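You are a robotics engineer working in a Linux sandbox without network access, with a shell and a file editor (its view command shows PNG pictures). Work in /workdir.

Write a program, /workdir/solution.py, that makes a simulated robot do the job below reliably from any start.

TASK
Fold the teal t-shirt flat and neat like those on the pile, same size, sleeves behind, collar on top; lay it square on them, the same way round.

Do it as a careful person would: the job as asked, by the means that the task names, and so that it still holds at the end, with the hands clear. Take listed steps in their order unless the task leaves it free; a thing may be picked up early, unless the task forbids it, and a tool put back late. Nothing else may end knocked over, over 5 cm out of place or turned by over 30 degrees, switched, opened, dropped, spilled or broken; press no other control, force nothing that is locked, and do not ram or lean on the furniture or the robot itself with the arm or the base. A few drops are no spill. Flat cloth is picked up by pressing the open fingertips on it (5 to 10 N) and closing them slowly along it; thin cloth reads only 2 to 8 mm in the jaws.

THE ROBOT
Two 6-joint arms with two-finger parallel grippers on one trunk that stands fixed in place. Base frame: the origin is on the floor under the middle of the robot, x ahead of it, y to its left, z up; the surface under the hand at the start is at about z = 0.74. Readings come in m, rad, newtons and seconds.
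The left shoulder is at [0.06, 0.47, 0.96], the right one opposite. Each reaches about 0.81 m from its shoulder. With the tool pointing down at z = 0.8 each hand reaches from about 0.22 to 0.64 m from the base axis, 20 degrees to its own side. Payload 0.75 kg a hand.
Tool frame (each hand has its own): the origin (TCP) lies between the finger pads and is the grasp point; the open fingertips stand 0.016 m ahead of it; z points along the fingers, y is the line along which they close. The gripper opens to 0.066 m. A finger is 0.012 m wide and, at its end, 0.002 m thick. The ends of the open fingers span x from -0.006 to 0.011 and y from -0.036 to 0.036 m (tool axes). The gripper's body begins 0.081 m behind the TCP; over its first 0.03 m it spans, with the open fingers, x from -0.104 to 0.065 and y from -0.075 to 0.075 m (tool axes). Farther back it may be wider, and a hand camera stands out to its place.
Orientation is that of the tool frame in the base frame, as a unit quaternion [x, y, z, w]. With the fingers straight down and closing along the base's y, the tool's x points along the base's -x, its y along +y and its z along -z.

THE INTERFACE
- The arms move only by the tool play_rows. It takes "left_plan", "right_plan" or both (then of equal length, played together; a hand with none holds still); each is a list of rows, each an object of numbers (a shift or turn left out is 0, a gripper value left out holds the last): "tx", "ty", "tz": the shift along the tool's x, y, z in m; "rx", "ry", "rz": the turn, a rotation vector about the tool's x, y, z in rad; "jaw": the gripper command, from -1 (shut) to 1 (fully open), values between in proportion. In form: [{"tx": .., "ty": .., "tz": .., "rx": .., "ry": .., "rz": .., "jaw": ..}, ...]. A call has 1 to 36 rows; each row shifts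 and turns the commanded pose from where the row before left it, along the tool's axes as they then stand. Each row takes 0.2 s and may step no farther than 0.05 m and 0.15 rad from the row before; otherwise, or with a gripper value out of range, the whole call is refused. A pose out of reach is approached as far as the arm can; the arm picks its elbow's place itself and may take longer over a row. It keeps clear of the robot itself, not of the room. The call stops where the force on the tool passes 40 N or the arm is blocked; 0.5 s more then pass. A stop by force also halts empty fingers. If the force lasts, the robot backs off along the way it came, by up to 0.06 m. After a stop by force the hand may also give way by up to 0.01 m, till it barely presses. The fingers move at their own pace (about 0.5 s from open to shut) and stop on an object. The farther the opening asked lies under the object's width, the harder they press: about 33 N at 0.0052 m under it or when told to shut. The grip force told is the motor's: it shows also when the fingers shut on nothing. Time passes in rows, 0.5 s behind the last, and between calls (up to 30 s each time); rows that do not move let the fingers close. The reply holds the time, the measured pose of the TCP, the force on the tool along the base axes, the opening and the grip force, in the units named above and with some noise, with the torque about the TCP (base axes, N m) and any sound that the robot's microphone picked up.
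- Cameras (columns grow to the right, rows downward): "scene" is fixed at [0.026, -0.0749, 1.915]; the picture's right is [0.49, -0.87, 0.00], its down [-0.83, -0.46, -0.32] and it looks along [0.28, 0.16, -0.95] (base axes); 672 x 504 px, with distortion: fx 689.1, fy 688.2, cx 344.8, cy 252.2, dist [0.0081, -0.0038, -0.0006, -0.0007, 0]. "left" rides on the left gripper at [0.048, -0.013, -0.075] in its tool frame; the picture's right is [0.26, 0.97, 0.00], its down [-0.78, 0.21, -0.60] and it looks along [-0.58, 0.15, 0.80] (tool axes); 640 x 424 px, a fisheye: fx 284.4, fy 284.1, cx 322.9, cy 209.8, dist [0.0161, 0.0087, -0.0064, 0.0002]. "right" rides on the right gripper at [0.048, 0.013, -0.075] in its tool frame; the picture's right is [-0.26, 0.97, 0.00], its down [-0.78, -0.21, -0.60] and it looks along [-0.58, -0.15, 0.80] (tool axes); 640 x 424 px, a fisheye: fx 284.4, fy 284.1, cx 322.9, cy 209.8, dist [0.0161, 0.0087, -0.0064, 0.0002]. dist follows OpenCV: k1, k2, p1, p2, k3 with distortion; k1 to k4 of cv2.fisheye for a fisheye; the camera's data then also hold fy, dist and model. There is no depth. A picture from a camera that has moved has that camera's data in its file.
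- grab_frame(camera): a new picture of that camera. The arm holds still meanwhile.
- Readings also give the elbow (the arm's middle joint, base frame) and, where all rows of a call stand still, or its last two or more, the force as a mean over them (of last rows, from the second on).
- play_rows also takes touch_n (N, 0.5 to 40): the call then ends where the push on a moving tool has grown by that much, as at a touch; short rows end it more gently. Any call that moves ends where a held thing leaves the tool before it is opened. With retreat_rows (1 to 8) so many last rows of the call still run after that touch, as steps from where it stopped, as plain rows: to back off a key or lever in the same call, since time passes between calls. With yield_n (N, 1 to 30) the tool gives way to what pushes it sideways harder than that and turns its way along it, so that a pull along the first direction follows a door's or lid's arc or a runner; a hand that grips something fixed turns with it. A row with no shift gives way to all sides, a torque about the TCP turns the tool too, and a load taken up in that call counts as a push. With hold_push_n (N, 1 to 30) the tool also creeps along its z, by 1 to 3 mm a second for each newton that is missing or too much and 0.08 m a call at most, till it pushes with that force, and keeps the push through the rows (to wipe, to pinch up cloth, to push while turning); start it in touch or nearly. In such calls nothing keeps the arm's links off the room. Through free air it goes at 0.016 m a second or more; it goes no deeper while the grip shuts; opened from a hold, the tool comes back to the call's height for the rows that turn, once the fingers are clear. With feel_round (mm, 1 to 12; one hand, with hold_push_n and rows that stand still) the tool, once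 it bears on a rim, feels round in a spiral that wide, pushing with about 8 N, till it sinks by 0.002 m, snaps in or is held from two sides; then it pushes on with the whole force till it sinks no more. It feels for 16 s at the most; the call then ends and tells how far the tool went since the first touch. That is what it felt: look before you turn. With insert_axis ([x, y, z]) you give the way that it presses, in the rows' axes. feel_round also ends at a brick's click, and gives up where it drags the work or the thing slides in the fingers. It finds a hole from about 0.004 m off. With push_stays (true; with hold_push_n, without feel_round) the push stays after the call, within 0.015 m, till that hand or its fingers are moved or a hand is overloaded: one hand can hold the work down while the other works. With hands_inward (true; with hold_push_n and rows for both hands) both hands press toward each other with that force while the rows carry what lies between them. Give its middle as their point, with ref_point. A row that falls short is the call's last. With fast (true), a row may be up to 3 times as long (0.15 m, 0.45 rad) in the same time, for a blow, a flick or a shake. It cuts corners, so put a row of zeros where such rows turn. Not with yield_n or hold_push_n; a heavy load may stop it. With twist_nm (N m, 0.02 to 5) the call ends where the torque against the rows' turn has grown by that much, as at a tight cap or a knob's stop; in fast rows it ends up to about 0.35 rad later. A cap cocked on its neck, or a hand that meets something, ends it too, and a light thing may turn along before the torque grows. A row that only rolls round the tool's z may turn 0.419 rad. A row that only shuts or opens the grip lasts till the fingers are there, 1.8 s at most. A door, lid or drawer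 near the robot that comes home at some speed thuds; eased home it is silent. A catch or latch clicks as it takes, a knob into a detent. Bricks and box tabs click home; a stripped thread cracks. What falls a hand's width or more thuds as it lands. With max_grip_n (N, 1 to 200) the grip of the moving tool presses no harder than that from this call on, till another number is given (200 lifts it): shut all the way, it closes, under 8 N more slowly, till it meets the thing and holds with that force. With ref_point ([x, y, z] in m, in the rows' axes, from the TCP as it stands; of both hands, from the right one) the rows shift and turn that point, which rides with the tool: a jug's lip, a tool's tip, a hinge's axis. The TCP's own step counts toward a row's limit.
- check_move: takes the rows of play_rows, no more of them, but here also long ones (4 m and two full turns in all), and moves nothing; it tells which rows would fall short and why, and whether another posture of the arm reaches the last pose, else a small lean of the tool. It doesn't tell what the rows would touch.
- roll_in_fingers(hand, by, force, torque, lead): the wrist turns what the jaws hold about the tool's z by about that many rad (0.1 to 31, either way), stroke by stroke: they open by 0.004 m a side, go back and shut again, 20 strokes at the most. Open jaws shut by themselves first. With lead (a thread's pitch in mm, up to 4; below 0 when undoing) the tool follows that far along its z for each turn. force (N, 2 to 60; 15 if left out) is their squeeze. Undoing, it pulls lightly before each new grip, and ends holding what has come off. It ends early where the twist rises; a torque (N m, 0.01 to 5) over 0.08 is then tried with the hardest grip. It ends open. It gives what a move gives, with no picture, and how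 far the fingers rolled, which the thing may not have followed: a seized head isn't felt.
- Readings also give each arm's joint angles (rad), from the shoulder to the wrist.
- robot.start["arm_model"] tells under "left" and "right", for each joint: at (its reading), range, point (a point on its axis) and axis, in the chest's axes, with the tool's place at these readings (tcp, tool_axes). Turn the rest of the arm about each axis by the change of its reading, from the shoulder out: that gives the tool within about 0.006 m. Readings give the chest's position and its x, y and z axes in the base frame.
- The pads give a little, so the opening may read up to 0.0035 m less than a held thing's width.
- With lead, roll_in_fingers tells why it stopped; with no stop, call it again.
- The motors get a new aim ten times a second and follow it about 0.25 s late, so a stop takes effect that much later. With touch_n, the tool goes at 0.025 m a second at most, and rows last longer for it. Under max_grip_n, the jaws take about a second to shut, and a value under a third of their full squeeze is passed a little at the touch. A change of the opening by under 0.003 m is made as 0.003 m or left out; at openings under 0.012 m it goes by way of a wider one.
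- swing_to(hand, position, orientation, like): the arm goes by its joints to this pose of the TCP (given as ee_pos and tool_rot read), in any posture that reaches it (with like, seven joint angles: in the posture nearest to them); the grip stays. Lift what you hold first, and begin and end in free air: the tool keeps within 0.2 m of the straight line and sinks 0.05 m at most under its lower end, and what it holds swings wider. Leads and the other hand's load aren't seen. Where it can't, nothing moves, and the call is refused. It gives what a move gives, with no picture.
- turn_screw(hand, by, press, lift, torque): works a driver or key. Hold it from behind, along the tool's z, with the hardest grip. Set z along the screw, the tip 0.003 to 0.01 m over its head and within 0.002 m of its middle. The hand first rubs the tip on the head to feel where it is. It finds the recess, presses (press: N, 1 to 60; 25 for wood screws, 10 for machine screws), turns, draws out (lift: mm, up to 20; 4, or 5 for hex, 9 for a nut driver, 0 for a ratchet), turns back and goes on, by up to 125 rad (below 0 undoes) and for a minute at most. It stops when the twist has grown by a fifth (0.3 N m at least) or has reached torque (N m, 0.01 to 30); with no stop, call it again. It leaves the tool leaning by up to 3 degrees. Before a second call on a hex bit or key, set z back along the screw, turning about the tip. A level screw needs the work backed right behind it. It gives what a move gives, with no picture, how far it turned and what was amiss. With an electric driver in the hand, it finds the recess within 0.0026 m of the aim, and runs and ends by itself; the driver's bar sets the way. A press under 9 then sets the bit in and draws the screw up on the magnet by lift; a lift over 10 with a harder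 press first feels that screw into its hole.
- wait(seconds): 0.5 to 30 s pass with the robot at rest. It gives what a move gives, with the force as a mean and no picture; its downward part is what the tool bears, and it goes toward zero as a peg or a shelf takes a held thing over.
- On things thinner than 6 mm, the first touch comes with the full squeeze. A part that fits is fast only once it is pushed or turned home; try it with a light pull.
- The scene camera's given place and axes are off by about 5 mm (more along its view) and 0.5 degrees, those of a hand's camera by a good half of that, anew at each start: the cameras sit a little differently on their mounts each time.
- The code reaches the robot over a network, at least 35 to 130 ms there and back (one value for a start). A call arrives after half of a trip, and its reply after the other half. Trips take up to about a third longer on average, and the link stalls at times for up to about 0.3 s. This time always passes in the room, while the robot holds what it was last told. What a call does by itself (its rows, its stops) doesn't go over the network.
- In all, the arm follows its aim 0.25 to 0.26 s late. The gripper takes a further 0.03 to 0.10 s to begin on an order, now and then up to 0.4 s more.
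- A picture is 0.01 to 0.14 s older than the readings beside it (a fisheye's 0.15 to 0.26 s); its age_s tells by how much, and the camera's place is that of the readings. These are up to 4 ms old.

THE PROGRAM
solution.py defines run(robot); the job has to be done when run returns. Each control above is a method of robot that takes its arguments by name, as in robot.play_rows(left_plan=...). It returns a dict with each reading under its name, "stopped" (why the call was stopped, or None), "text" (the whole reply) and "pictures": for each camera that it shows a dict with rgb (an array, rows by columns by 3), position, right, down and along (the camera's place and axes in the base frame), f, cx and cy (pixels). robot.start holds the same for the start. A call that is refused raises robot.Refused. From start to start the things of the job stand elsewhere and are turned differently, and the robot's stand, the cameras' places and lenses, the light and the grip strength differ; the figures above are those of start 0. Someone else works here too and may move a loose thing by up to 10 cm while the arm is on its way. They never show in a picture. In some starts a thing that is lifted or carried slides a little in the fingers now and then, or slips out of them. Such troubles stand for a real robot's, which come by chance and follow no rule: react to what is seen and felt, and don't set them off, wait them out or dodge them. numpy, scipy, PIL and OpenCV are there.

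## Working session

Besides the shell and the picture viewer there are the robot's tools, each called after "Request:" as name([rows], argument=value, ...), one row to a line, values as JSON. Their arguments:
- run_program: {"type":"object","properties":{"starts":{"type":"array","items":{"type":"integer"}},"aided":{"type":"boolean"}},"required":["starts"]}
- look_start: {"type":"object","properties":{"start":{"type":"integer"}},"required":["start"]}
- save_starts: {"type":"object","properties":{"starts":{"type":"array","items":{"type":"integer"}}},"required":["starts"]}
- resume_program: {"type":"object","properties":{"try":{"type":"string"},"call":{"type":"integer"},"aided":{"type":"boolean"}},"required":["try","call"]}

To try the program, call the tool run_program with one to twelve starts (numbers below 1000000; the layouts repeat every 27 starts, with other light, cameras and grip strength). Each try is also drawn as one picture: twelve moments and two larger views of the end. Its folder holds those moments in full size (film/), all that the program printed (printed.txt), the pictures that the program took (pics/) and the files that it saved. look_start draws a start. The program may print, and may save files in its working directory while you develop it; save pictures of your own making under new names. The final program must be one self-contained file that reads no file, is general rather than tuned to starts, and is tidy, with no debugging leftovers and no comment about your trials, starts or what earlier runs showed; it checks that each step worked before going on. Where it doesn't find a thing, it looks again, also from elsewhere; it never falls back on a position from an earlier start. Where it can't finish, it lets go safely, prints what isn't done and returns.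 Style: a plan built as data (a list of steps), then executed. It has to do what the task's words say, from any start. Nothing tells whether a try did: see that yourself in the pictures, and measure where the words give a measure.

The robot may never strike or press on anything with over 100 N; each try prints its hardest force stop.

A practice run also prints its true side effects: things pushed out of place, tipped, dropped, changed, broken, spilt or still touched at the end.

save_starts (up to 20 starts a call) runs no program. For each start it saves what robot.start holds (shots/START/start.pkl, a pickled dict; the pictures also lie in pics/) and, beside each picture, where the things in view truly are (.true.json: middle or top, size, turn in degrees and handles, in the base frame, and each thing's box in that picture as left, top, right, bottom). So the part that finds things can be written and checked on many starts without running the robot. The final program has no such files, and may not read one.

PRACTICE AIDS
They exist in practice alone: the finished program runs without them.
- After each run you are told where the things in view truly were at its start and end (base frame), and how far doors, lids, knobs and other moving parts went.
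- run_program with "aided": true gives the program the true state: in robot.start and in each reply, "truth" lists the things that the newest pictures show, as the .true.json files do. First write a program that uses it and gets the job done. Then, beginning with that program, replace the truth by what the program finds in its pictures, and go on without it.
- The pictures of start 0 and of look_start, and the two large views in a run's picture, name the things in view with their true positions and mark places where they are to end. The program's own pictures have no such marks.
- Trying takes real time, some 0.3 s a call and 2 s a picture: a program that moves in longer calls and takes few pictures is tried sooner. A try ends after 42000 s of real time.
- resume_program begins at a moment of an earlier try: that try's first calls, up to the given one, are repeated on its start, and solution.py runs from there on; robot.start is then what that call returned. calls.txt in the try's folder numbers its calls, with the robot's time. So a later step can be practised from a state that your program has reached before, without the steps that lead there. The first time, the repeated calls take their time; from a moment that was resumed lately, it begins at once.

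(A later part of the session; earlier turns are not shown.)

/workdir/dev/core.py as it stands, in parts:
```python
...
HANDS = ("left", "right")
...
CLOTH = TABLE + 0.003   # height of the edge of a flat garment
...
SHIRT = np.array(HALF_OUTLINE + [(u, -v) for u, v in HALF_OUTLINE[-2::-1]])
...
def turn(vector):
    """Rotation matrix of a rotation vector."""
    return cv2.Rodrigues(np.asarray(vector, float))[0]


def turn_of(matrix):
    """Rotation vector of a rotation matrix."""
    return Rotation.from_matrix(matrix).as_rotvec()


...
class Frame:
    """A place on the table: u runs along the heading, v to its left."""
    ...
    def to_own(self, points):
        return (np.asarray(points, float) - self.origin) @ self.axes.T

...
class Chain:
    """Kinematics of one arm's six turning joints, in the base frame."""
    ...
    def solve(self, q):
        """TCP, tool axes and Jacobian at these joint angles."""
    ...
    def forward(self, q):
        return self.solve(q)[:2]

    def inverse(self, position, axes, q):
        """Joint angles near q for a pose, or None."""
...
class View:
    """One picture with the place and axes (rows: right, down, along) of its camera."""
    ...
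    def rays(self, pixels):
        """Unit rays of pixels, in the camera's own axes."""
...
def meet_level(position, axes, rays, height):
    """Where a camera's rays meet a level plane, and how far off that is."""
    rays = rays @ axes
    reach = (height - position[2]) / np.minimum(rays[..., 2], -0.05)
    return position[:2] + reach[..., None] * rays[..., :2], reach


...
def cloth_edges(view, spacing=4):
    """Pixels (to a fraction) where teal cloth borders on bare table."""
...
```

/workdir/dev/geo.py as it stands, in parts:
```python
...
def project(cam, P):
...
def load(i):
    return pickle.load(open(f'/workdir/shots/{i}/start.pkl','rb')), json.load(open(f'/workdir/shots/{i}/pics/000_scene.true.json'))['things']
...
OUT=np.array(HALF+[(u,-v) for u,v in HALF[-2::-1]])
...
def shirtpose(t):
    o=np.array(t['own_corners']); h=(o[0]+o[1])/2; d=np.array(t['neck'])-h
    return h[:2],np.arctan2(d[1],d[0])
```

```bash
cd /workdir/dev; cat > fric4.py <<'EOF'
import pickle,numpy as np,cv2,sys
exec(open('core.py').read())
np.set_printoptions(precision=2,suppress=True,linewidth=200)
for k,st in enumerate((21,48,16,1)):
    L=pickle.load(open(f'../runs/009_start{st}/log.pkl','rb')); S=pickle.load(open(f'../shots/{st}/start.pkl','rb'))
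    for hi,h in enumerate(HANDS):
        ch=Chain(S['arm_model'][h],np.array(S['chest position']))
        q=np.array([np.array(l['r'][h+'_joint angles'])[Chain.USED] for l in L]); a=np.array([l['aim'][h] for l in L])
        lag=np.radians([0.12,0.62,0.45,0.12,0.17,0.23]); s=np.zeros(6); E=[];E0=[]
        for i in range(len(a)):
            if i: s=np.clip(s+(a[i]-a[i-1])/lag,-1,1)
            p,R=ch.forward(a[i]-s*lag); pm,Rm=ch.forward(q[i]); p0,_=ch.forward(a[i])
            E.append(np.r_[(pm-p)*1000,np.degrees(turn_of(Rm@R.T))]); E0.append((pm-p0)*1000)
        E=np.array(E)[2:];E0=np.array(E0)[2:]
        print(st,h[0],'raw',E0.mean(0),E0.std(0),'comp',E.mean(0),E.std(0),'diff sd',np.diff(E,axis=0).std(0)/1.41)
        if k==0 and hi==1:
            for i in range(2,40): print(L[i]['tag'],np.degrees(a[i]).round(0),np.degrees(a[i]-a[i-1]).round(1),np.degrees(a[i]-q[i]),E0[i-2].round(1))
EOF
python3 fric4.py
```

```text
21 l raw [-2.19 -0.01 -2.44] [1.7  1.38 3.68] comp [-2.43  0.11 -2.71 -0.43  0.4  -0.05] [1.15 1.12 1.9  0.32 0.31 0.16] diff sd [0.95 0.71 1.33 0.21 0.25 0.15]
21 r raw [-0.96  0.25 -1.34] [2.01 1.63 3.18] comp [-0.66  0.33 -1.51  0.07  0.06  0.01] [1.18 1.12 2.31 0.32 0.36 0.2 ] diff sd [0.98 0.87 2.06 0.21 0.3  0.19]
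still [ 11.  -8. 121.  -0.  65.   1.] [0. 0. 0. 0. 0. 0.] [ 0.38  0.56 -0.65 -0.44 -0.11  0.09] [-3.7 -1.3 -0.3]
m1.00 [41. 22. 94. -4. 60. 51.] [ 29.6  30.5 -26.9  -4.1  -4.8  50.1] [-0.18  0.78 -1.02  0.37  0.2   0.06] [-3.3 -2.5  1.2]
m0.50 [42. 18. 94. -2. 66. 40.] [  1.7  -4.3  -0.7   1.8   5.4 -11.5] [ 0.13 -0.81 -0.64  0.27  0.26 -0.17] [-1.2 -3.5 -9.2]
m0.15 [43. 19. 92. -3. 66. 44.] [ 0.5  1.  -1.6 -0.9  0.   4.2] [ 0.1   0.23 -0.48  0.12  0.09 -0.07] [-0.8 -2.3 -0.6]
m1.00 [ 11.  22.  84.  10.  63. -42.] [-32.1   3.4  -7.6  12.8  -3.2 -85.9] [ 0.02  0.53 -0.68  0.01  0.06 -0.02] [-2.8 -0.7  0.8]
m0.15 [ 14.  20.  90.   7.  58. -31.] [ 3.7 -2.   5.4 -2.2 -4.7 11.1] [ 0.17 -1.03  0.39 -0.47 -0.16  0.35] [ 0.9  0.2 -6.5]
m1.00 [ 37.  -8. 122.  -2.  56.  13.] [ 22.2 -28.2  32.3  -9.7  -2.1  43.5] [ 0.22 -0.65  0.39 -0.14  0.63 -0.02] [ 3.8  1.8 -1.3]
still [ 37.  -8. 122.  -2.  56.  13.] [0. 0. 0. 0. 0. 0.] [ 0.22 -0.54  0.16 -0.02  0.52 -0.07] [ 2.7  0.6 -1.9]
m1.00 [ 18.   2. 125.  -1.  52.  36.] [-18.5  10.    2.8   1.7  -3.7  22.9] [-0.37  0.73  0.33 -0.06 -0.2   0.12] [1.7 2.9 5.4]
m0.05 [ 19.   2. 125.  -1.  52.  34.] [ 1.2  0.1  0.1 -0.2 -0.5 -1.6] [ 0.    0.54  0.34 -0.25 -0.3  -0.32] [1.6 1.3 4.4]
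m0.05 [ 19.   3. 123.  -1.  52.  32.] [-0.2  1.1 -2.1 -0.2  0.7 -2.4] [-0.17  0.45 -0.56 -0.21  0.26  0.1 ] [-2.5  0.7  0.2]
m0.05 [ 19.   5. 121.  -1.  52.  29.] [-0.3  1.1 -1.4 -0.1 -0.  -2.3] [-0.16  0.62 -0.51 -0.41  0.23  0.09] [-2.3  1.4  1.4]
m0.50 [ 26.  12. 113.  -1.  52.   8.] [  7.4   7.   -8.5   0.7  -0.2 -21.7] [ 0.21  0.4  -0.6  -0.03  0.28 -0.33] [-1.5 -2.2 -0. ]
m0.05 [ 26.  12. 112.  -1.  53.   8.] [-0.5  0.3 -1.3 -0.1  0.7  0.6] [-0.26  0.28 -0.54 -0.12  0.33  0.31] [-2.6  1.  -0.6]
still [ 26.  12. 112.  -1.  53.   8.] [0. 0. 0. 0. 0. 0.] [-0.2   0.28 -0.43 -0.12  0.33  0.31] [-1.8  1.  -0.1]
m0.50 [ 20.   2. 122.   4.  46. -18.] [ -5.9  -9.7  10.4   4.4  -6.7 -26.4] [-0.12 -0.6   0.35  0.01  0.07 -0.34] [ 1.4  1.3 -2. ]
m0.05 [ 21.   2. 122.   3.  46. -14.] [ 1.2 -0.   0.2 -1.  -0.2  4.5] [ 0.15 -0.51  0.34 -0.51 -0.09  0.71] [ 1.1  0.8 -1.5]
m1.00 [30. 43. 45. -4. 80. 39.] [  8.8  40.7 -76.8  -6.9  33.6  52.8] [-0.03  0.26 -0.41  0.04 -0.01 -0.2 ] [-1.2 -0.5  0.2]
m1.00 [26. 45. 46. -0. 80.  3.] [ -4.2   2.    0.5   3.9   0.2 -36.6] [-0.14  0.04  0.39  0.   -0.38 -0.59] [-0.5  1.3  2.5]
m0.50 [22. 38. 57. -1. 80.  9.] [-3.9 -6.3 10.5 -0.6  0.5  5.9] [-0.21 -1.49  0.73 -0.32 -0.    0.34] [  0.7   3.6 -10.4]
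m1.00 [ 34.  -0. 124. -10.  49.  53.] [ 12.4 -38.5  67.9  -9.3 -31.3  44.8] [ 0.1  -0.48  0.44  0.02  0.03  0.09] [ 2.3  0.8 -0.7]
still [ 34.  -0. 124. -10.  49.  53.] [0. 0. 0. 0. 0. 0.] [ 0.1  -0.37  0.15  0.14  0.14 -0.08] [ 1.4 -0.1 -1.3]
m1.00 [51. 12. 97. -9. 61. 42.] [ 16.9  11.6 -27.3   0.8  12.2 -11.5] [-0.08  0.64 -0.85  0.61  0.38 -0.54] [-0.9 -2.9  0.7]
m0.05 [ 50.  10. 100.  -9.  60.  40.] [-1.4 -1.7  3.   0.6 -1.2 -1.6] [-0.23 -1.01  0.48  0.56 -0.29 -0.38] [ 1.   1.1 -4.8]
m0.50 [ 42.  11.  99. -11.  62.  54.] [-8.3  0.7 -1.2 -2.6  2.4 13.9] [-0.31 -0.15 -0.76  0.25  0.36 -0.07] [-2.9 -0.4 -4.9]
m0.50 [42. 15. 96. -4. 62. 27.] [  0.5   4.2  -3.2   7.1  -0.8 -27.4] [ 0.09  0.45 -0.61  0.45 -0.01 -0.54] [-0.9 -3.6  0.3]
m1.00 [ 19.  13. 110.   0.  56. -10.] [-22.9  -1.3  14.6   4.3  -5.6 -36.9] [-0.15  0.44  0.42 -0.22 -0.03 -0.22] [2.5 2.6 4.8]
m0.15 [ 24.  13. 108.   0.  58. -10.] [ 4.9 -0.  -2.2  0.   2.1 -0.2] [ 0.02  0.14 -0.34 -0.18  0.34 -0.09] [-0.9  0.1 -0.6]
still [ 24.  13. 108.   0.  58. -10.] [0. 0. 0. 0. 0. 0.] [ 0.02  0.14 -0.23 -0.18  0.34 -0.09] [-0.2  0.4 -0.1]
m1.00 [26. 39. 70. -9. 65. 57.] [  2.4  25.3 -37.9  -9.5   7.   66.8] [ 0.3   0.71 -0.96 -0.39  0.5   0.23] [-1.3 -2.3  1.5]
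m1.00 [ 28. -21. 137. -11.  58.  59.] [  1.7 -59.8  67.   -1.5  -7.4   2.3] [ 0.09 -0.12  0.12 -0.04  0.76 -0.25] [2.8 1.5 0.4]
m0.05 [ 26. -19. 136. -10.  57.  56.] [-2.2  1.9 -1.2  0.8 -0.9 -3.3] [-0.07  0.65 -0.9  -0.04  0.35 -0.25] [-3.5 -1.1 -1.7]
m0.05 [ 24. -18. 135.  -9.  56.  53.] [-1.8  1.6 -1.1  0.7 -0.5 -2.5] [-0.41  0.49 -0.83  0.23  0.23 -0.38] [-3.7 -0.3 -1.8]
m0.15 [ 22. -11. 131.  -6.  53.  37.] [ -2.    6.2  -3.7   2.9  -3.6 -16.4] [-0.02  0.75 -1.   -0.3   0.3   0.32] [-4.6 -0.8 -1.2]
m0.05 [ 24. -11. 131.  -7.  52.  37.] [ 2.3  0.6 -0.  -0.  -0.7 -0.2] [ 0.55  0.59 -0.61 -0.43  0.03  0.37] [-2.5 -2.8 -0.2]
still [ 24. -11. 131.  -7.  52.  37.] [0. 0. 0. 0. 0. 0.] [ 0.5   0.48 -0.61 -0.43  0.14  0.37] [-2.3 -2.4 -0.7]
m1.00 [ 9. 29. 85. -0. 63.  5.] [-15.2  39.7 -46.2   6.2  10.9 -31.5] [ 0.1   0.96 -1.47 -0.5   0.78 -0.12] [-4.2  0.   0.9]
m1.00 [29. 34. 61. -1. 79. 14.] [ 20.2   5.3 -23.6  -0.9  16.6   8.7] [-0.09  0.63 -0.7  -0.32  0.3   0.22] [-2.4  0.9  2. ]
48 l raw [-1.38  0.48 -1.91] [2.01 1.71 3.65] comp [-1.63  0.6  -2.19 -0.18  0.31  0.02] [1.6  1.62 1.99 0.3  0.31 0.18] diff sd [1.23 1.21 1.38 0.19 0.25 0.17]
48 r raw [-1.57  0.91 -1.9 ] [2.14 1.59 3.41] comp [-1.26  0.99 -2.07  0.45  0.31  0.03] [1.45 1.18 2.49 0.3  0.36 0.18] diff sd [1.29 0.92 2.21 0.2  0.33 0.18]
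16 l raw [-1.35 -0.25 -2.32] [1.87 1.39 3.57] comp [-1.59 -0.13 -2.6  -0.19  0.35 -0.07] [1.12 1.1  1.83 0.3  0.31 0.17] diff sd [1.03 0.78 1.18 0.19 0.25 0.16]
16 r raw [-1.08  0.56 -1.41] [1.68 1.34 3.42] comp [-0.78  0.64 -1.57  0.27  0.14  0.03] [1.08 1.18 2.35 0.32 0.38 0.19] diff sd [0.99 0.9  2.02 0.2  0.35 0.17]
1 l raw [-2.25 -0.52 -2.72] [1.78 1.51 3.77] comp [-2.49 -0.41 -3.   -0.27  0.47 -0.1 ] [1.42 1.44 2.17 0.33 0.29 0.18] diff sd [1.16 0.93 1.45 0.23 0.24 0.16]
1 r raw [-1.47  0.56 -1.18] [1.96 1.55 3.27] comp [-1.16  0.64 -1.34  0.19  0.21 -0.02] [1.3  1.16 2.58 0.32 0.36 0.15] diff sd [1.01 0.82 2.38 0.21 0.3  0.14]
```

```bash
cd /workdir/dev; cat > fric5.py <<'EOF'
import pickle,numpy as np,cv2,sys
exec(open('core.py').read())
np.set_printoptions(precision=2,suppress=True,linewidth=200)
A=[];B=[];JJ=[]
for k,st in enumerate((21,48,16,1)):
    L=pickle.load(open(f'../runs/009_start{st}/log.pkl','rb')); S=pickle.load(open(f'../shots/{st}/start.pkl','rb'))
    for hi,h in enumerate(HANDS):
        ch=Chain(S['arm_model'][h],np.array(S['chest position']))
        q=np.array([np.array(l['r'][h+'_joint angles'])[Chain.USED] for l in L]); a=np.array([l['aim'][h] for l in L])
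        lag=np.radians([0.12,0.62,0.45,0.12,0.17,0.23]); s=np.zeros(6)
        for i in range(len(a)):
            if i: s=np.clip(s+(a[i]-a[i-1])/lag,-1,1)
            p,R,J=ch.solve(a[i]); r=np.linalg.norm((p-0.2*R[:,2]-ch.shoulder)[:2])
            if i>1: A.append(np.r_[s,r]); B.append(np.degrees(a[i]-q[i])); JJ.append(J[:3])
A=np.array(A);B=np.array(B);JJ=np.array(JJ); R=B.copy()
for j in range(6):
    X=np.c_[A[:,j],A[:,j]*A[:,6],np.ones(len(A)),A[:,6]]
    c=np.linalg.lstsq(X,B[:,j],rcond=None)[0]; R[:,j]-=X@c; print(j,c,R[:,j].std())
print(np.einsum('nij,nj->ni',JJ,np.radians(R)).std(0)*1000)
EOF
python3 fric5.py
```

```text
0 [ 0.35 -0.57  0.09 -0.11] 0.18489756384668637
1 [ 0.07  1.47  0.73 -2.03] 0.2766279388833523
2 [ 0.34  0.21 -0.38  0.14] 0.3631231130222666
3 [ 0.19 -0.19 -0.47  0.1 ] 0.37503719767308025
4 [ 0.13  0.12  0.64 -1.17] 0.2696223510100995
5 [ 0.11  0.31  0.43 -0.44] 0.3587998018389033
[1.4  1.18 1.93]
```

```bash
cd /workdir/dev; cat calib3.py; ls ../runs/007_start21 | head -50; sed -n '/^def run/,$p' ../runs/007_start21/solution.py | head -40; cat > cover.py <<'EOF'
from geo import *
import glob,os
for i in sorted(int(os.path.basename(d)) for d in glob.glob('/workdir/shots/*')):
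    S,T=load(i); c=S['pictures']['scene']
    def vis(P):
        p=project(c,P); return (p[...,0]>3)&(p[...,0]<669)&(p[...,1]>3)&(p[...,1]<501)
    W=np.c_[OUT+[0.27,0],np.full(len(OUT),0.743)]
    o,a=shirtpose(T[0]) if T[0]['name']=='teal t-shirt' else (np.zeros(2),0)
    R=np.array([[np.cos(a),np.sin(a)],[-np.sin(a),np.cos(a)]]); W0=np.c_[OUT@R+o,np.full(len(OUT),0.743)]
    print(i,np.round(c['position'],2),'work',''.join('#' if v else '.' for v in vis(W)),'start',''.join('#' if v else '.' for v in vis(W0)),np.round(o,3),round(np.degrees(a)),[np.round(t['centre'][:2],2).tolist()+[round(t['yaw']+90)] for t in T[1:2]])
EOF
python3 cover.py
```

```text
from core import *
import glob,pickle,json,time,sys
from geo import load, shirtpose
np.set_printoptions(precision=3, suppress=True, linewidth=200)
for st in (21,5,1,17):
    s,t=load(st); h,yaw=shirtpose(t[0]); F=Frame(*h,yaw)
    for name in ('left','right'):
        ch=Chain(s['arm_model'][name],np.array([0,0,0.96])); q=np.array(s[name+'_joint angles'])[Chain.USED]
        v0=View(name,s['pictures'][name]); p0=np.array(s[name+'_ee_pos']); R0=Rotation.from_quat(s[name+'_tool_rot']).as_matrix()
        mp=R0.T@(v0.position-p0); mR=v0.axes@R0
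        views=[]
        for f in sorted(glob.glob(f'../runs/007_start{st}/p*_c_{name}.pkl'))[:13]:
            v=View(name,pickle.load(open(f,'rb'))[0]); R=v.axes.T@mR; p=v.position-R@mp
            q=ch.inverse(p,R,q); v.joints=q; px=cloth_edges(v,6)
            if len(px)>30: v.D=v.rays(px); views.append(v)
        def place(x,v):
            p,R=ch.forward(v.joints+x[:6]); return p+R@(mp+x[9:12]), mR@turn(x[6:9])@R.T
        def dist(x,v,D):
            P,k=meet_level(*place(x,v),D,CLOTH); return outside_by(SHIRT,F.to_own(P)),k
        x=np.zeros(12); sig=np.r_[np.radians([1.5,1,1,4,3,4]),[np.radians(0.3)]*3,[0.003]*3]
        t0=time.time()
        for gate in (0.06,0.03,0.012,0.006):
            for v in views: v.S=v.D[np.abs(dist(x,v,v.D)[0])<gate]
            def res(x): return np.concatenate([(lambda d,k:d/(0.0007+k/284))(*dist(x,v,v.S)) for v in views]+[x/sig*2])
            r=least_squares(res,x,loss='soft_l1',x_scale=sig,max_nfev=10); x=r.x
        print(st,name,np.degrees(x[:9]).round(1),(x[9:]*1000).round(1),'%.1fs'%(time.time()-t0))
        print('    n  ',[len(v.S) for v in views]); print('    mean mm',np.array([dist(x,v,v.S)[0].mean()*1000 for v in views]).round(1)); print('    rms mm ',np.array([np.sqrt((dist(x,v,v.S)[0]**2).mean())*1000 for v in views]).round(1))
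        print('    tcp err',np.array([(ch.forward(v.joints+x[:6])[0]-ch.forward(v.joints)[0])*1000 for v in views]).round(0).astype(int).tolist())
calls.txt
film
film.png
p01_a_scene.pkl
p02_c_left.pkl
p03_c_left.pkl
p04_c_left.pkl
p05_c_left.pkl
p06_c_left.pkl
p07_c_left.pkl
p08_c_left.pkl
p09_c_left.pkl
p10_c_left.pkl
p11_c_left.pkl
p12_c_left.pkl
p13_c_left.pkl
p14_c_left.pkl
p15_c_left.pkl
p16_c_left.pkl
p17_c_right.pkl
p18_c_right.pkl
p19_c_right.pkl
p20_c_right.pkl
p21_c_right.pkl
p22_c_right.pkl
p23_c_right.pkl
p24_c_right.pkl
p25_c_right.pkl
p26_c_right.pkl
p27_c_right.pkl
p28_c_right.pkl
p29_c_right.pkl
p30_c_right.pkl
p31_c_right.pkl
pics
printed.txt
solution.py
start.pkl
def run(robot):
    b=Bot(robot)
    pickle.dump(robot.start,open('start.pkl','wb'))
    park={'left':([0.33,0.42,0.95],tool()),'right':([0.33,-0.42,0.97],tool())}
    b.go(park,'away'); b.pic('scene','a')
    for h,g in (('left',1),('right',-1)):
        for p,y,t,r in [((0.33,0.25,0.97),0,0,0),((0.30,0.1,1.0),0,0,0),((0.30,0.0,1.02),0,0,0),((0.33,0.1,0.88),0,0,0),((0.45,0.2,0.9),0,0,0),
                    ((0.5,0.1,0.86),0,25,0),((0.42,0.2,0.95),-45,0,0),((0.42,0.2,0.95),-90,0,0),((0.48,0.05,0.86),-45,40,0),((0.30,-0.05,0.86),-90,25,0),((0.32,0.03,0.9),-90,0,0),
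                    ((0.5,0.2,0.95),-135,0,0),((0.5,0.12,0.95),-170,0,0),((0.36,0.08,0.95),45,0,0),((0.33,0.2,0.9),0,-20,0)]:
            b.go({h:((p[0],g*p[1],p[2]),tool(g*y,t,g*r))},'look',step=0.045)
            b.still([h],[None])
            b.pic(h,'c')
        b.go({h:park[h]},'away',step=0.045)
0 [ 0.03 -0.07  1.92] work ################# start ################# [0.225 0.14 ] -7 [[0.45, -0.3, 13]]
1 [0.11 0.01 1.56] work ################# start ################# [0.192 0.031] 1 [[0.44, -0.39, -32]]
2 [0.12 0.01 1.56] work ################# start ################# [0.29  0.044] 14 [[0.54, -0.29, -21]]
3 [0.13 0.07 1.56] work ################# start ################# [0.248 0.134] -3 [[0.39, -0.22, -2]]
4 [ 0.18 -0.06  1.56] work ################. start ################# [0.256 0.116] -10 [[0.38, -0.23, -8]]
5 [0.23 0.01 1.59] work ################# start ################# [0.278 0.096] -15 [[0.37, -0.34, 22]]
6 [ 0.21 -0.01  1.59] work ################# start ################# [0.284 0.056] 2 [[0.39, -0.38, 31]]
7 [-0.06  0.01  1.9 ] work ################# start ################# [ 0.256 -0.108] -8 [[0.4, -0.48, 33]]
8 [ 0.08 -0.01  1.55] work ################# start ################# [0.206 0.066] -2 [[0.39, -0.33, -16]]
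9 [0.5  0.14 1.59] work ################# start ###.........##### [0.307 0.134] 3 []
10 [ 0.17 -0.15  1.59] work ################# start ################# [ 0.264 -0.002] -19 [[0.41, -0.41, -11]]
11 [ 0.54 -0.08  1.56] work ####.........#### start ####..........### [ 0.308 -0.056] -2 [[0.38, -0.4, 2]]
12 [0.02 0.07 1.53] work ################# start ################# [0.246 0.029] 7 [[0.51, -0.29, -31]]
13 [ 0.23 -0.12  1.58] work ###.############# start ################# [ 0.264 -0.082] 7 [[0.51, -0.48, 5]]
14 [0.11 0.14 1.54] work ################# start ################# [0.316 0.052] 7 [[0.51, -0.24, 23]]
15 [0.11 0.19 1.54] work ################# start ################# [0.348 0.154] -17 [[0.45, -0.25, -8]]
16 [0.17 0.19 1.56] work ################# start ################# [0.262 0.016] -4 [[0.43, -0.33, 26]]
17 [0.1  0.   1.58] work ################# start ################# [ 0.222 -0.015] 9 [[0.45, -0.36, -11]]
18 [0.5  0.1  1.54] work #............#### start ###..........#### [0.218 0.001] 7 [[0.33, -0.32, 7]]
19 [ 0.36 -0.02  1.58] work #####...........# start #########.....### [0.244 0.078] -1 [[0.35, -0.27, 4]]
20 [0.22 0.02 1.59] work ################# start ################# [ 0.268 -0.012] 17 [[0.37, -0.31, 2]]
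21 [ 0.13 -0.05  1.59] work ################# start ################# [0.27  0.006] 3 [[0.46, -0.42, -27]]
22 [ 0.16 -0.04  1.59] work ################# start ################# [ 0.234 -0.046] 2 [[0.4, -0.41, 40]]
23 [ 0.16 -0.06  1.57] work ################# start ################# [ 0.232 -0.078] -1 [[0.35, -0.44, 17]]
24 [0.27 0.01 1.6 ] work ################# start ###.############# [0.352 0.182] -18 [[0.42, -0.26, 9]]
25 [0.17 0.02 1.57] work ################# start ################# [0.208 0.082] -3 [[0.43, -0.29, 20]]
26 [0.11 0.02 1.59] work ###.############# start ################# [ 0.194 -0.135] 6 [[0.34, -0.52, -10]]
33 [ 0.04 -0.03  1.54] work ################# start ################# [0.284 0.056] 2 [[0.39, -0.38, 31]]
36 [0.28 0.08 1.57] work ################# start ################# [0.307 0.134] 3 [[0.58, -0.27, 28]]
38 [ 0.52 -0.15  1.58] work ##########....### start #####..........## [ 0.308 -0.056] -2 [[0.38, -0.4, 2]]
43 [0.12 0.25 1.57] work ################# start ################# [0.262 0.016] -4 [[0.43, -0.33, 26]]
45 [0.01 0.08 1.55] work ################# start ################# [0.218 0.002] 7 [[0.33, -0.32, 7]]
46 [ 0.16 -0.15  1.56] work ################# start ################# [0.244 0.078] -1 [[0.35, -0.27, 4]]
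48 [ 0.16 -0.07  1.57] work ################# start ################# [0.27  0.006] 3 [[0.46, -0.42, -27]]
63 [0.16 0.05 1.55] work ################# start ################# [0.307 0.134] 3 [[0.58, -0.27, 28]]
70 [0.51 0.15 1.55] work #...........##### start #.........####### [0.262 0.016] -4 [[0.43, -0.33, 26]]
75 [ 0.52 -0.18  1.57] work ########........# start #########......## [0.27  0.006] 3 [[0.46, -0.42, -27]]
97 [0.2  0.21 1.59] work ################# start ################# [0.262 0.016] -4 [[0.43, -0.33, 26]]
102 [ 0.12 -0.02  1.57] work ################# start ################# [0.27  0.006] 3 [[0.46, -0.42, -27]]
124 [0.21 0.09 1.61] work ################# start ################# [0.262 0.016] -4 [[0.43, -0.33, 26]]
129 [0.11 0.16 1.54] work ################# start ################# [0.27  0.006] 3 [[0.46, -0.42, -27]]
156 [0.07 0.07 1.55] work ################# start ################# [0.27  0.006] 3 [[0.46, -0.42, -27]]
183 [ 0.06 -0.05  1.56] work ################# start ################# [0.27  0.006] 3 [[0.46, -0.42, -27]]
```

```bash
cd /workdir/dev; cat > calib4.py <<'EOF'
from core import *
import glob,pickle,json,time,sys
from geo import load, shirtpose
np.set_printoptions(precision=1, suppress=True, linewidth=220)
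DEG=np.pi/180
def nearest(polygon,points):
    sides = np.roll(polygon, -1, 0) - polygon
    rel = points[:, None] - polygon
    along = np.clip((rel * sides).sum(-1) / (sides * sides).sum(-1), 0, 1)
    off = rel - along[..., None] * sides
    k = (off * off).sum(-1).argmin(1)
    off, side = off[np.arange(len(points)), k], sides[k]
    d=np.linalg.norm(off,axis=1)+1e-9; s=np.sign(side[:, 0] * off[:, 1] - side[:, 1] * off[:, 0])
    return d*s, off/(d*s+1e-12)[:,None],k,along[np.arange(len(points)),k]
ALL=[]
for st in (21,5,1,17):
    s,t=load(st); h,yaw=shirtpose(t[0]); F=Frame(*h,yaw)
    for name in ('left','right'):
        ch=Chain(s['arm_model'][name],np.array([0,0,0.96])); q=np.array(s[name+'_joint angles'])[Chain.USED]
        v0=View(name,s['pictures'][name]); p0=np.array(s[name+'_ee_pos']); R0=Rotation.from_quat(s[name+'_tool_rot']).as_matrix()
        mp=R0.T@(v0.position-p0); mR=v0.axes@R0
        views=[]
        for f in sorted(glob.glob(f'../runs/007_start{st}/p*_c_{name}.pkl'))[:13]:
            v=View(name,pickle.load(open(f,'rb'))[0]); R=v.axes.T@mR; p=v.position-R@mp
            q=ch.inverse(p,R,q); v.joints=q; px=cloth_edges(v,4)
            J=ch.solve(q)[2]; v.g=J[2].copy()
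            if len(px)>30: v.D=v.rays(px); views.append(v)
        for extra in (0,1):
            def land(x,v):
                p,R=ch.forward(v.joints+x[:6]+x[12:18]*v.g); P,k=meet_level(p+R@(mp+x[9:12]), mR@turn(x[6:9])@R.T,v.D,CLOTH); return F.to_own(P),k
            x=np.zeros(18); sig=np.r_[np.radians([1.5,1,1,4,3,4]),[np.radians(0.3)]*3,[0.003]*3,np.radians([1e-3,3,3,10,10,1e-3])*(1 if extra else 1e-3)]
            t0=time.time()
            for gate in np.geomspace(0.04,0.004,16):
                H=np.eye(len(x)); g=x/sig
                for v in views:
                    P,k=land(x,v); d,n,_,_=nearest(SHIRT,P); w=1/(0.001+k/284)/(1+(d/gate)**2)*min(1,np.sqrt(60/len(P)))
                    J=np.array([((land(x+e*1e-3,v)[0]-P)*n).sum(1)*1e3*w for e in np.diag(sig)])
                    H+=J@J.T; g+=J@(d*w)
                x=x-np.linalg.solve(H,g)*sig
            rs=[]
            for v in views:
                P,k=land(x,v); d,n,kk,al=nearest(SHIRT,P); rs.append(np.median(np.abs(d))*1000)
                if extra: ALL.append(np.c_[P,d,kk,al,k])
            print(st,name,np.degrees(x[:9]),(x[9:12]*1000),np.degrees(x[13:17]),'%.1fs'%(time.time()-t0),'med',np.array(rs),'%.2f'%np.mean(rs))
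A=np.vstack(ALL); A=A[np.abs(A[:,2])<0.008]
img=np.full((1100,1300,3),255,np.uint8)
px=lambda P:np.c_[650-P[:,1]*2800,1050-P[:,0]*2800].astype(int)
for p in px(A[:,:2]): cv2.circle(img,tuple(p),0,(0,0,0))
cv2.polylines(img,[px(SHIRT)],True,(0,0,255),1); cv2.imwrite('../pics/m.png',img)
EOF
python3 calib4.py
```

```text
21 left [ 1.2  0.1 -0.4 -3.1  0.1 -2.2  0.3 -0.1  0. ] [-1.6  4.8  2.9] [ 0. -0. -0. -0.] 0.6s med [1.  0.6 1.5 0.8 0.9 1.3 0.4 1.3 0.8 1.7 1.2 0.8 0.9] 1.01
21 left [ 1.1  0.  -0.5 -3.1  0.3 -2.2  0.2 -0.1  0. ] [-1.9  5.1  5.5] [ 0.3 -0.4 -6.3 -2.8] 0.6s med [0.7 0.6 1.4 0.7 0.9 1.3 0.4 1.2 0.9 1.3 1.  0.8 1. ] 0.94
21 right [-0.5 -1.5  1.7  3.3 -3.  -4.8  0.7  0.2  0. ] [1.6 0.2 4.2] [-0. -0. -0.  0.] 0.6s med [1.  0.9 1.5 0.7 4.1 2.4 1.1 1.2 1.4 1.7 1.2 2.3 3.2] 1.74
21 right [-0.6 -2.7  1.7  3.4 -3.1 -4.8  0.6  0.2  0. ] [0.7 1.  6.9] [-1.4 -1.2 -2.6  1.1] 0.6s med [0.7 0.5 1.4 0.5 4.2 2.3 1.2 1.5 1.4 1.8 1.  2.2 2.7] 1.64
5 left [-1.3 -0.2 -0.6  4.2  0.1  2.1  0.2  0.2  0.1] [ 3.5  3.7 -0.6] [-0. -0. -0.  0.] 0.6s med [1.1 1.  1.2 0.7 1.8 0.5 0.8 1.2 1.7 2.7 2.3 1.3 1.2] 1.36
5 left [-1.3 -1.5 -0.   4.3  0.1  2.1  0.2  0.1  0. ] [2.6 3.2 2.2] [-1.5  0.5 -3.5 -1.1] 0.6s med [1.1 1.2 1.4 0.6 1.6 0.7 0.9 1.3 1.6 1.9 2.3 1.3 1.1] 1.32
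5 right [ 2.   1.3 -1.2 -7.2  1.6 -2.9 -0.4 -0.2  0. ] [-0.   2.2 -3.2] [ 0. -0. -0.  0.] 0.6s med [142.8   1.2   1.2   2.3 163.    2.2   1.7   1.    1.8   1.4   0.6   6.8   2.2] 25.24
5 right [ 1.9  1.4 -1.3 -7.1  1.9 -2.9 -0.4 -0.1  0. ] [-0.2  2.4 -1.8] [ 0.3 -0.1 -8.7 -1.6] 0.5s med [142.8   1.2   1.2   2.1 162.8   1.9   1.3   1.2   1.8   1.1   0.5   6.8   2.8] 25.20
1 left [-1.2 -0.5  0.4  4.2 -1.6 -8.1 -0.4  0.3 -0. ] [ 2.8  1.5 -2.5] [-0.  0. -0.  0.] 0.5s med [1.4 1.2 0.9 0.7 2.2 1.1 1.7 1.8 1.5 0.7 1.1 1.4 2.3] 1.39
1 left [-1.3 -2.2  0.7  4.3 -1.5 -8.1 -0.3  0.2 -0. ] [1.5 0.9 2.4] [ -1.9  -0.1 -11.4  -1.8] 0.5s med [1.3 1.6 1.1 0.6 2.2 1.3 1.4 1.9 1.4 1.1 1.1 1.4 2.1] 1.42
1 right [-0.8 -1.   0.9  1.4  0.5  6.2  0.2  0.1 -0. ] [2.1 0.2 1.8] [-0.  0. -0.  0.] 0.6s med [  3.9   1.6   1.3   1.1   2.    1.7   3.    1.2   6.    2.    1.2 107.7  65.3] 15.23
1 right [-0.6 -1.2  0.7  1.3  0.9  6.3  0.3  0.1 -0. ] [ 2.  -0.7  2.9] [-0.7  0.5 -6.7  2.7] 0.5s med [  5.1   1.4   1.3   1.    2.1   1.3   2.8   1.3   3.4   2.    1.1 107.6  67.9] 15.26
17 left [ 0.4  0.1 -0.2 -1.1 -0.1  2.2  0.  -0.1  0. ] [ 1.3  2.2 -1. ] [ 0. -0. -0. -0.] 0.6s med [0.7 0.8 1.3 0.6 1.1 1.5 0.6 1.1 1.4 0.8 0.8 1.4 0.9] 1.00
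17 left [ 0.3 -0.  -0.  -1.1  0.   2.2 -0.  -0.1  0. ] [1.1 2.4 1.2] [ 0.1  0.7 -5.5 -3.9] 0.6s med [0.6 0.8 1.4 0.5 1.1 1.2 0.6 1.1 1.2 0.8 0.8 1.3 1. ] 0.95
17 right [ 0.1  0.1 -0.3 -0.2  0.7 -2.4 -0.1  0.   0. ] [-2.5  0.2  3.2] [ 0. -0. -0. -0.] 0.6s med [  4.    1.    1.2   1.  158.8   1.8   0.9   0.9   1.5   1.9   0.8   6.3   2.1] 14.01
17 right [ 0.   0.2 -0.6 -0.1  0.8 -2.4 -0.1  0.1  0. ] [-2.6 -0.   4.4] [ 0.2 -0.8 -4.7 -0.4] 0.6s med [  3.5   1.1   1.2   0.9 158.7   1.5   0.8   0.9   1.5   1.8   0.5   6.    2.2] 13.90
```

View /workdir/pics/m.png

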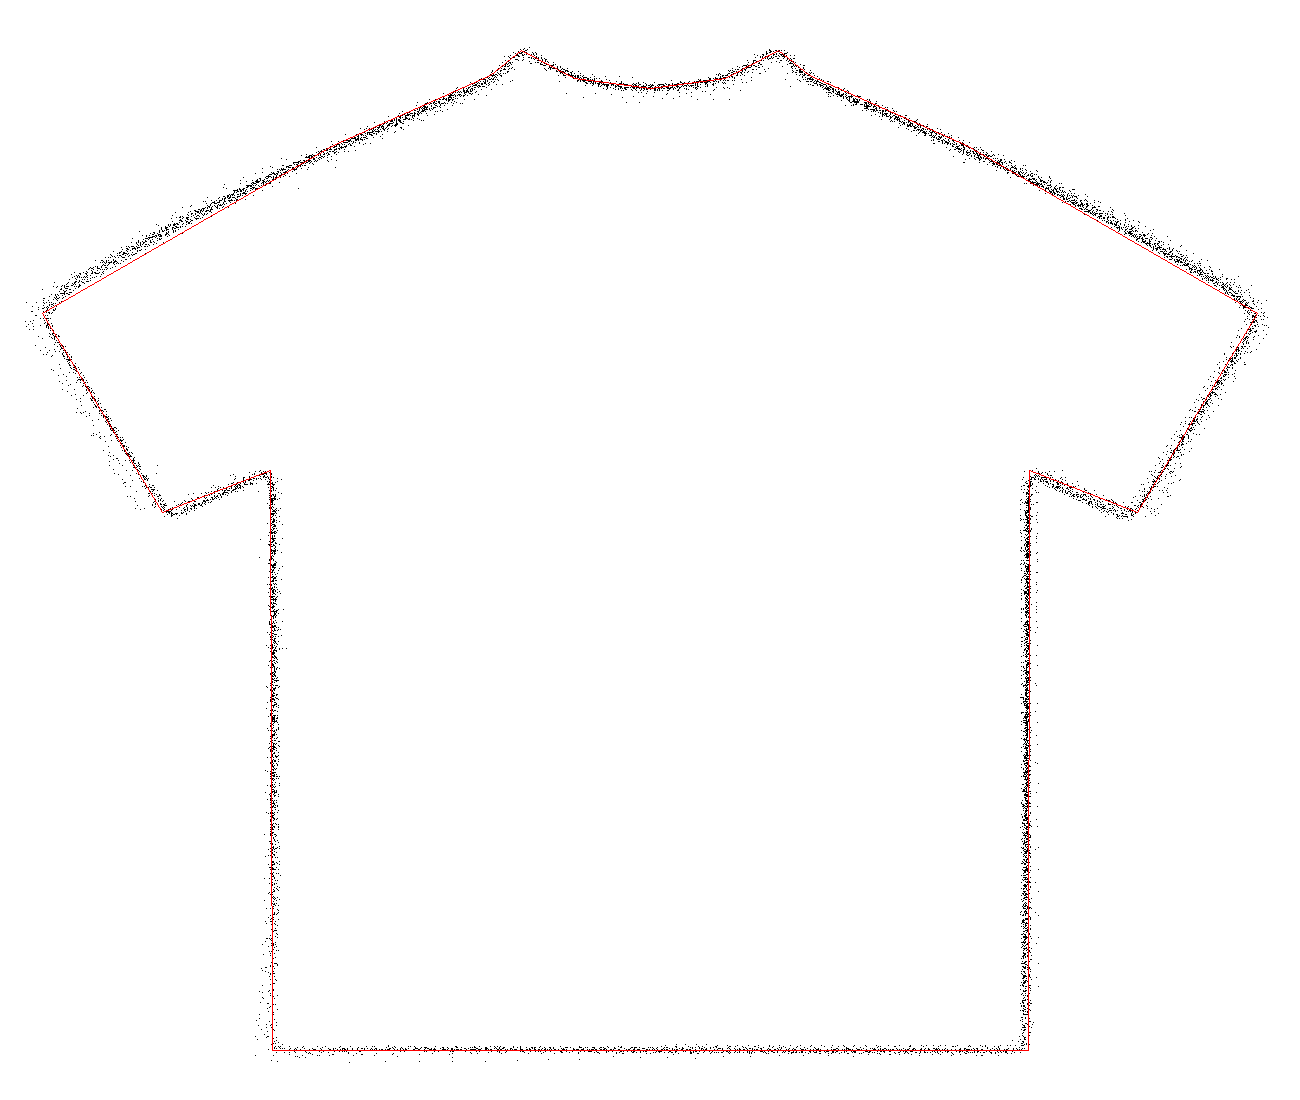

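```bash
cd /workdir/runs/008_start21; ls pics | tr '\n' ' '; python3 - <<'EOF'
import pickle,cv2,numpy as np
ims=[]
for f in ('v011_down_left','v013_close_left','v016_arc2_left','v012_down_right','v014_close_right','v017_arc2_right'):
    ims.append(pickle.load(open(f+'.pkl','rb'))['rgb'][:,:,::-1])
cv2.imwrite('/workdir/pics/m.png',cv2.resize(np.vstack([np.hstack(ims[:3]),np.hstack(ims[3:])]),None,fx=0.85,fy=0.85,interpolation=cv2.INTER_AREA))
a=[cv2.resize(pickle.load(open(f+'.pkl','rb'))['rgb'][30:380,150:480,::-1],None,fx=2.2,fy=2.2,interpolation=cv2.INTER_CUBIC) for f in ('v018_flap_scene','v026_flap_scene')]
cv2.imwrite('/workdir/pics/n.png',np.hstack(a))
EOF
```

```text
000_left.json 000_left.png 000_right.json 000_right.png 000_scene.json 000_scene.png 002_scene.json 002_scene.png 004_left.json 004_left.png 007_left.json 007_left.png 009_left.json 009_left.png 011_left.json 011_left.png 014_right.json 014_right.png 016_right.json 016_right.png 019_right.json 019_right.png 021_right.json 021_right.png 023_scene.json 023_scene.png 027_left.json 027_left.png 028_right.json 028_right.png 030_left.json 030_left.png 031_right.json 031_right.png 034_scene.json 034_scene.png 036_left.json 036_left.png 037_right.json 037_right.png 041_scene.json 041_scene.png 045_right.json 045_right.png 046_left.json 046_left.png 048_right.json 048_right.png 049_left.json 049_left.png 051_scene.json 051_scene.png 053_right.json 053_right.png 054_left.json 054_left.png 058_scene.json 058_scene.png 
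```

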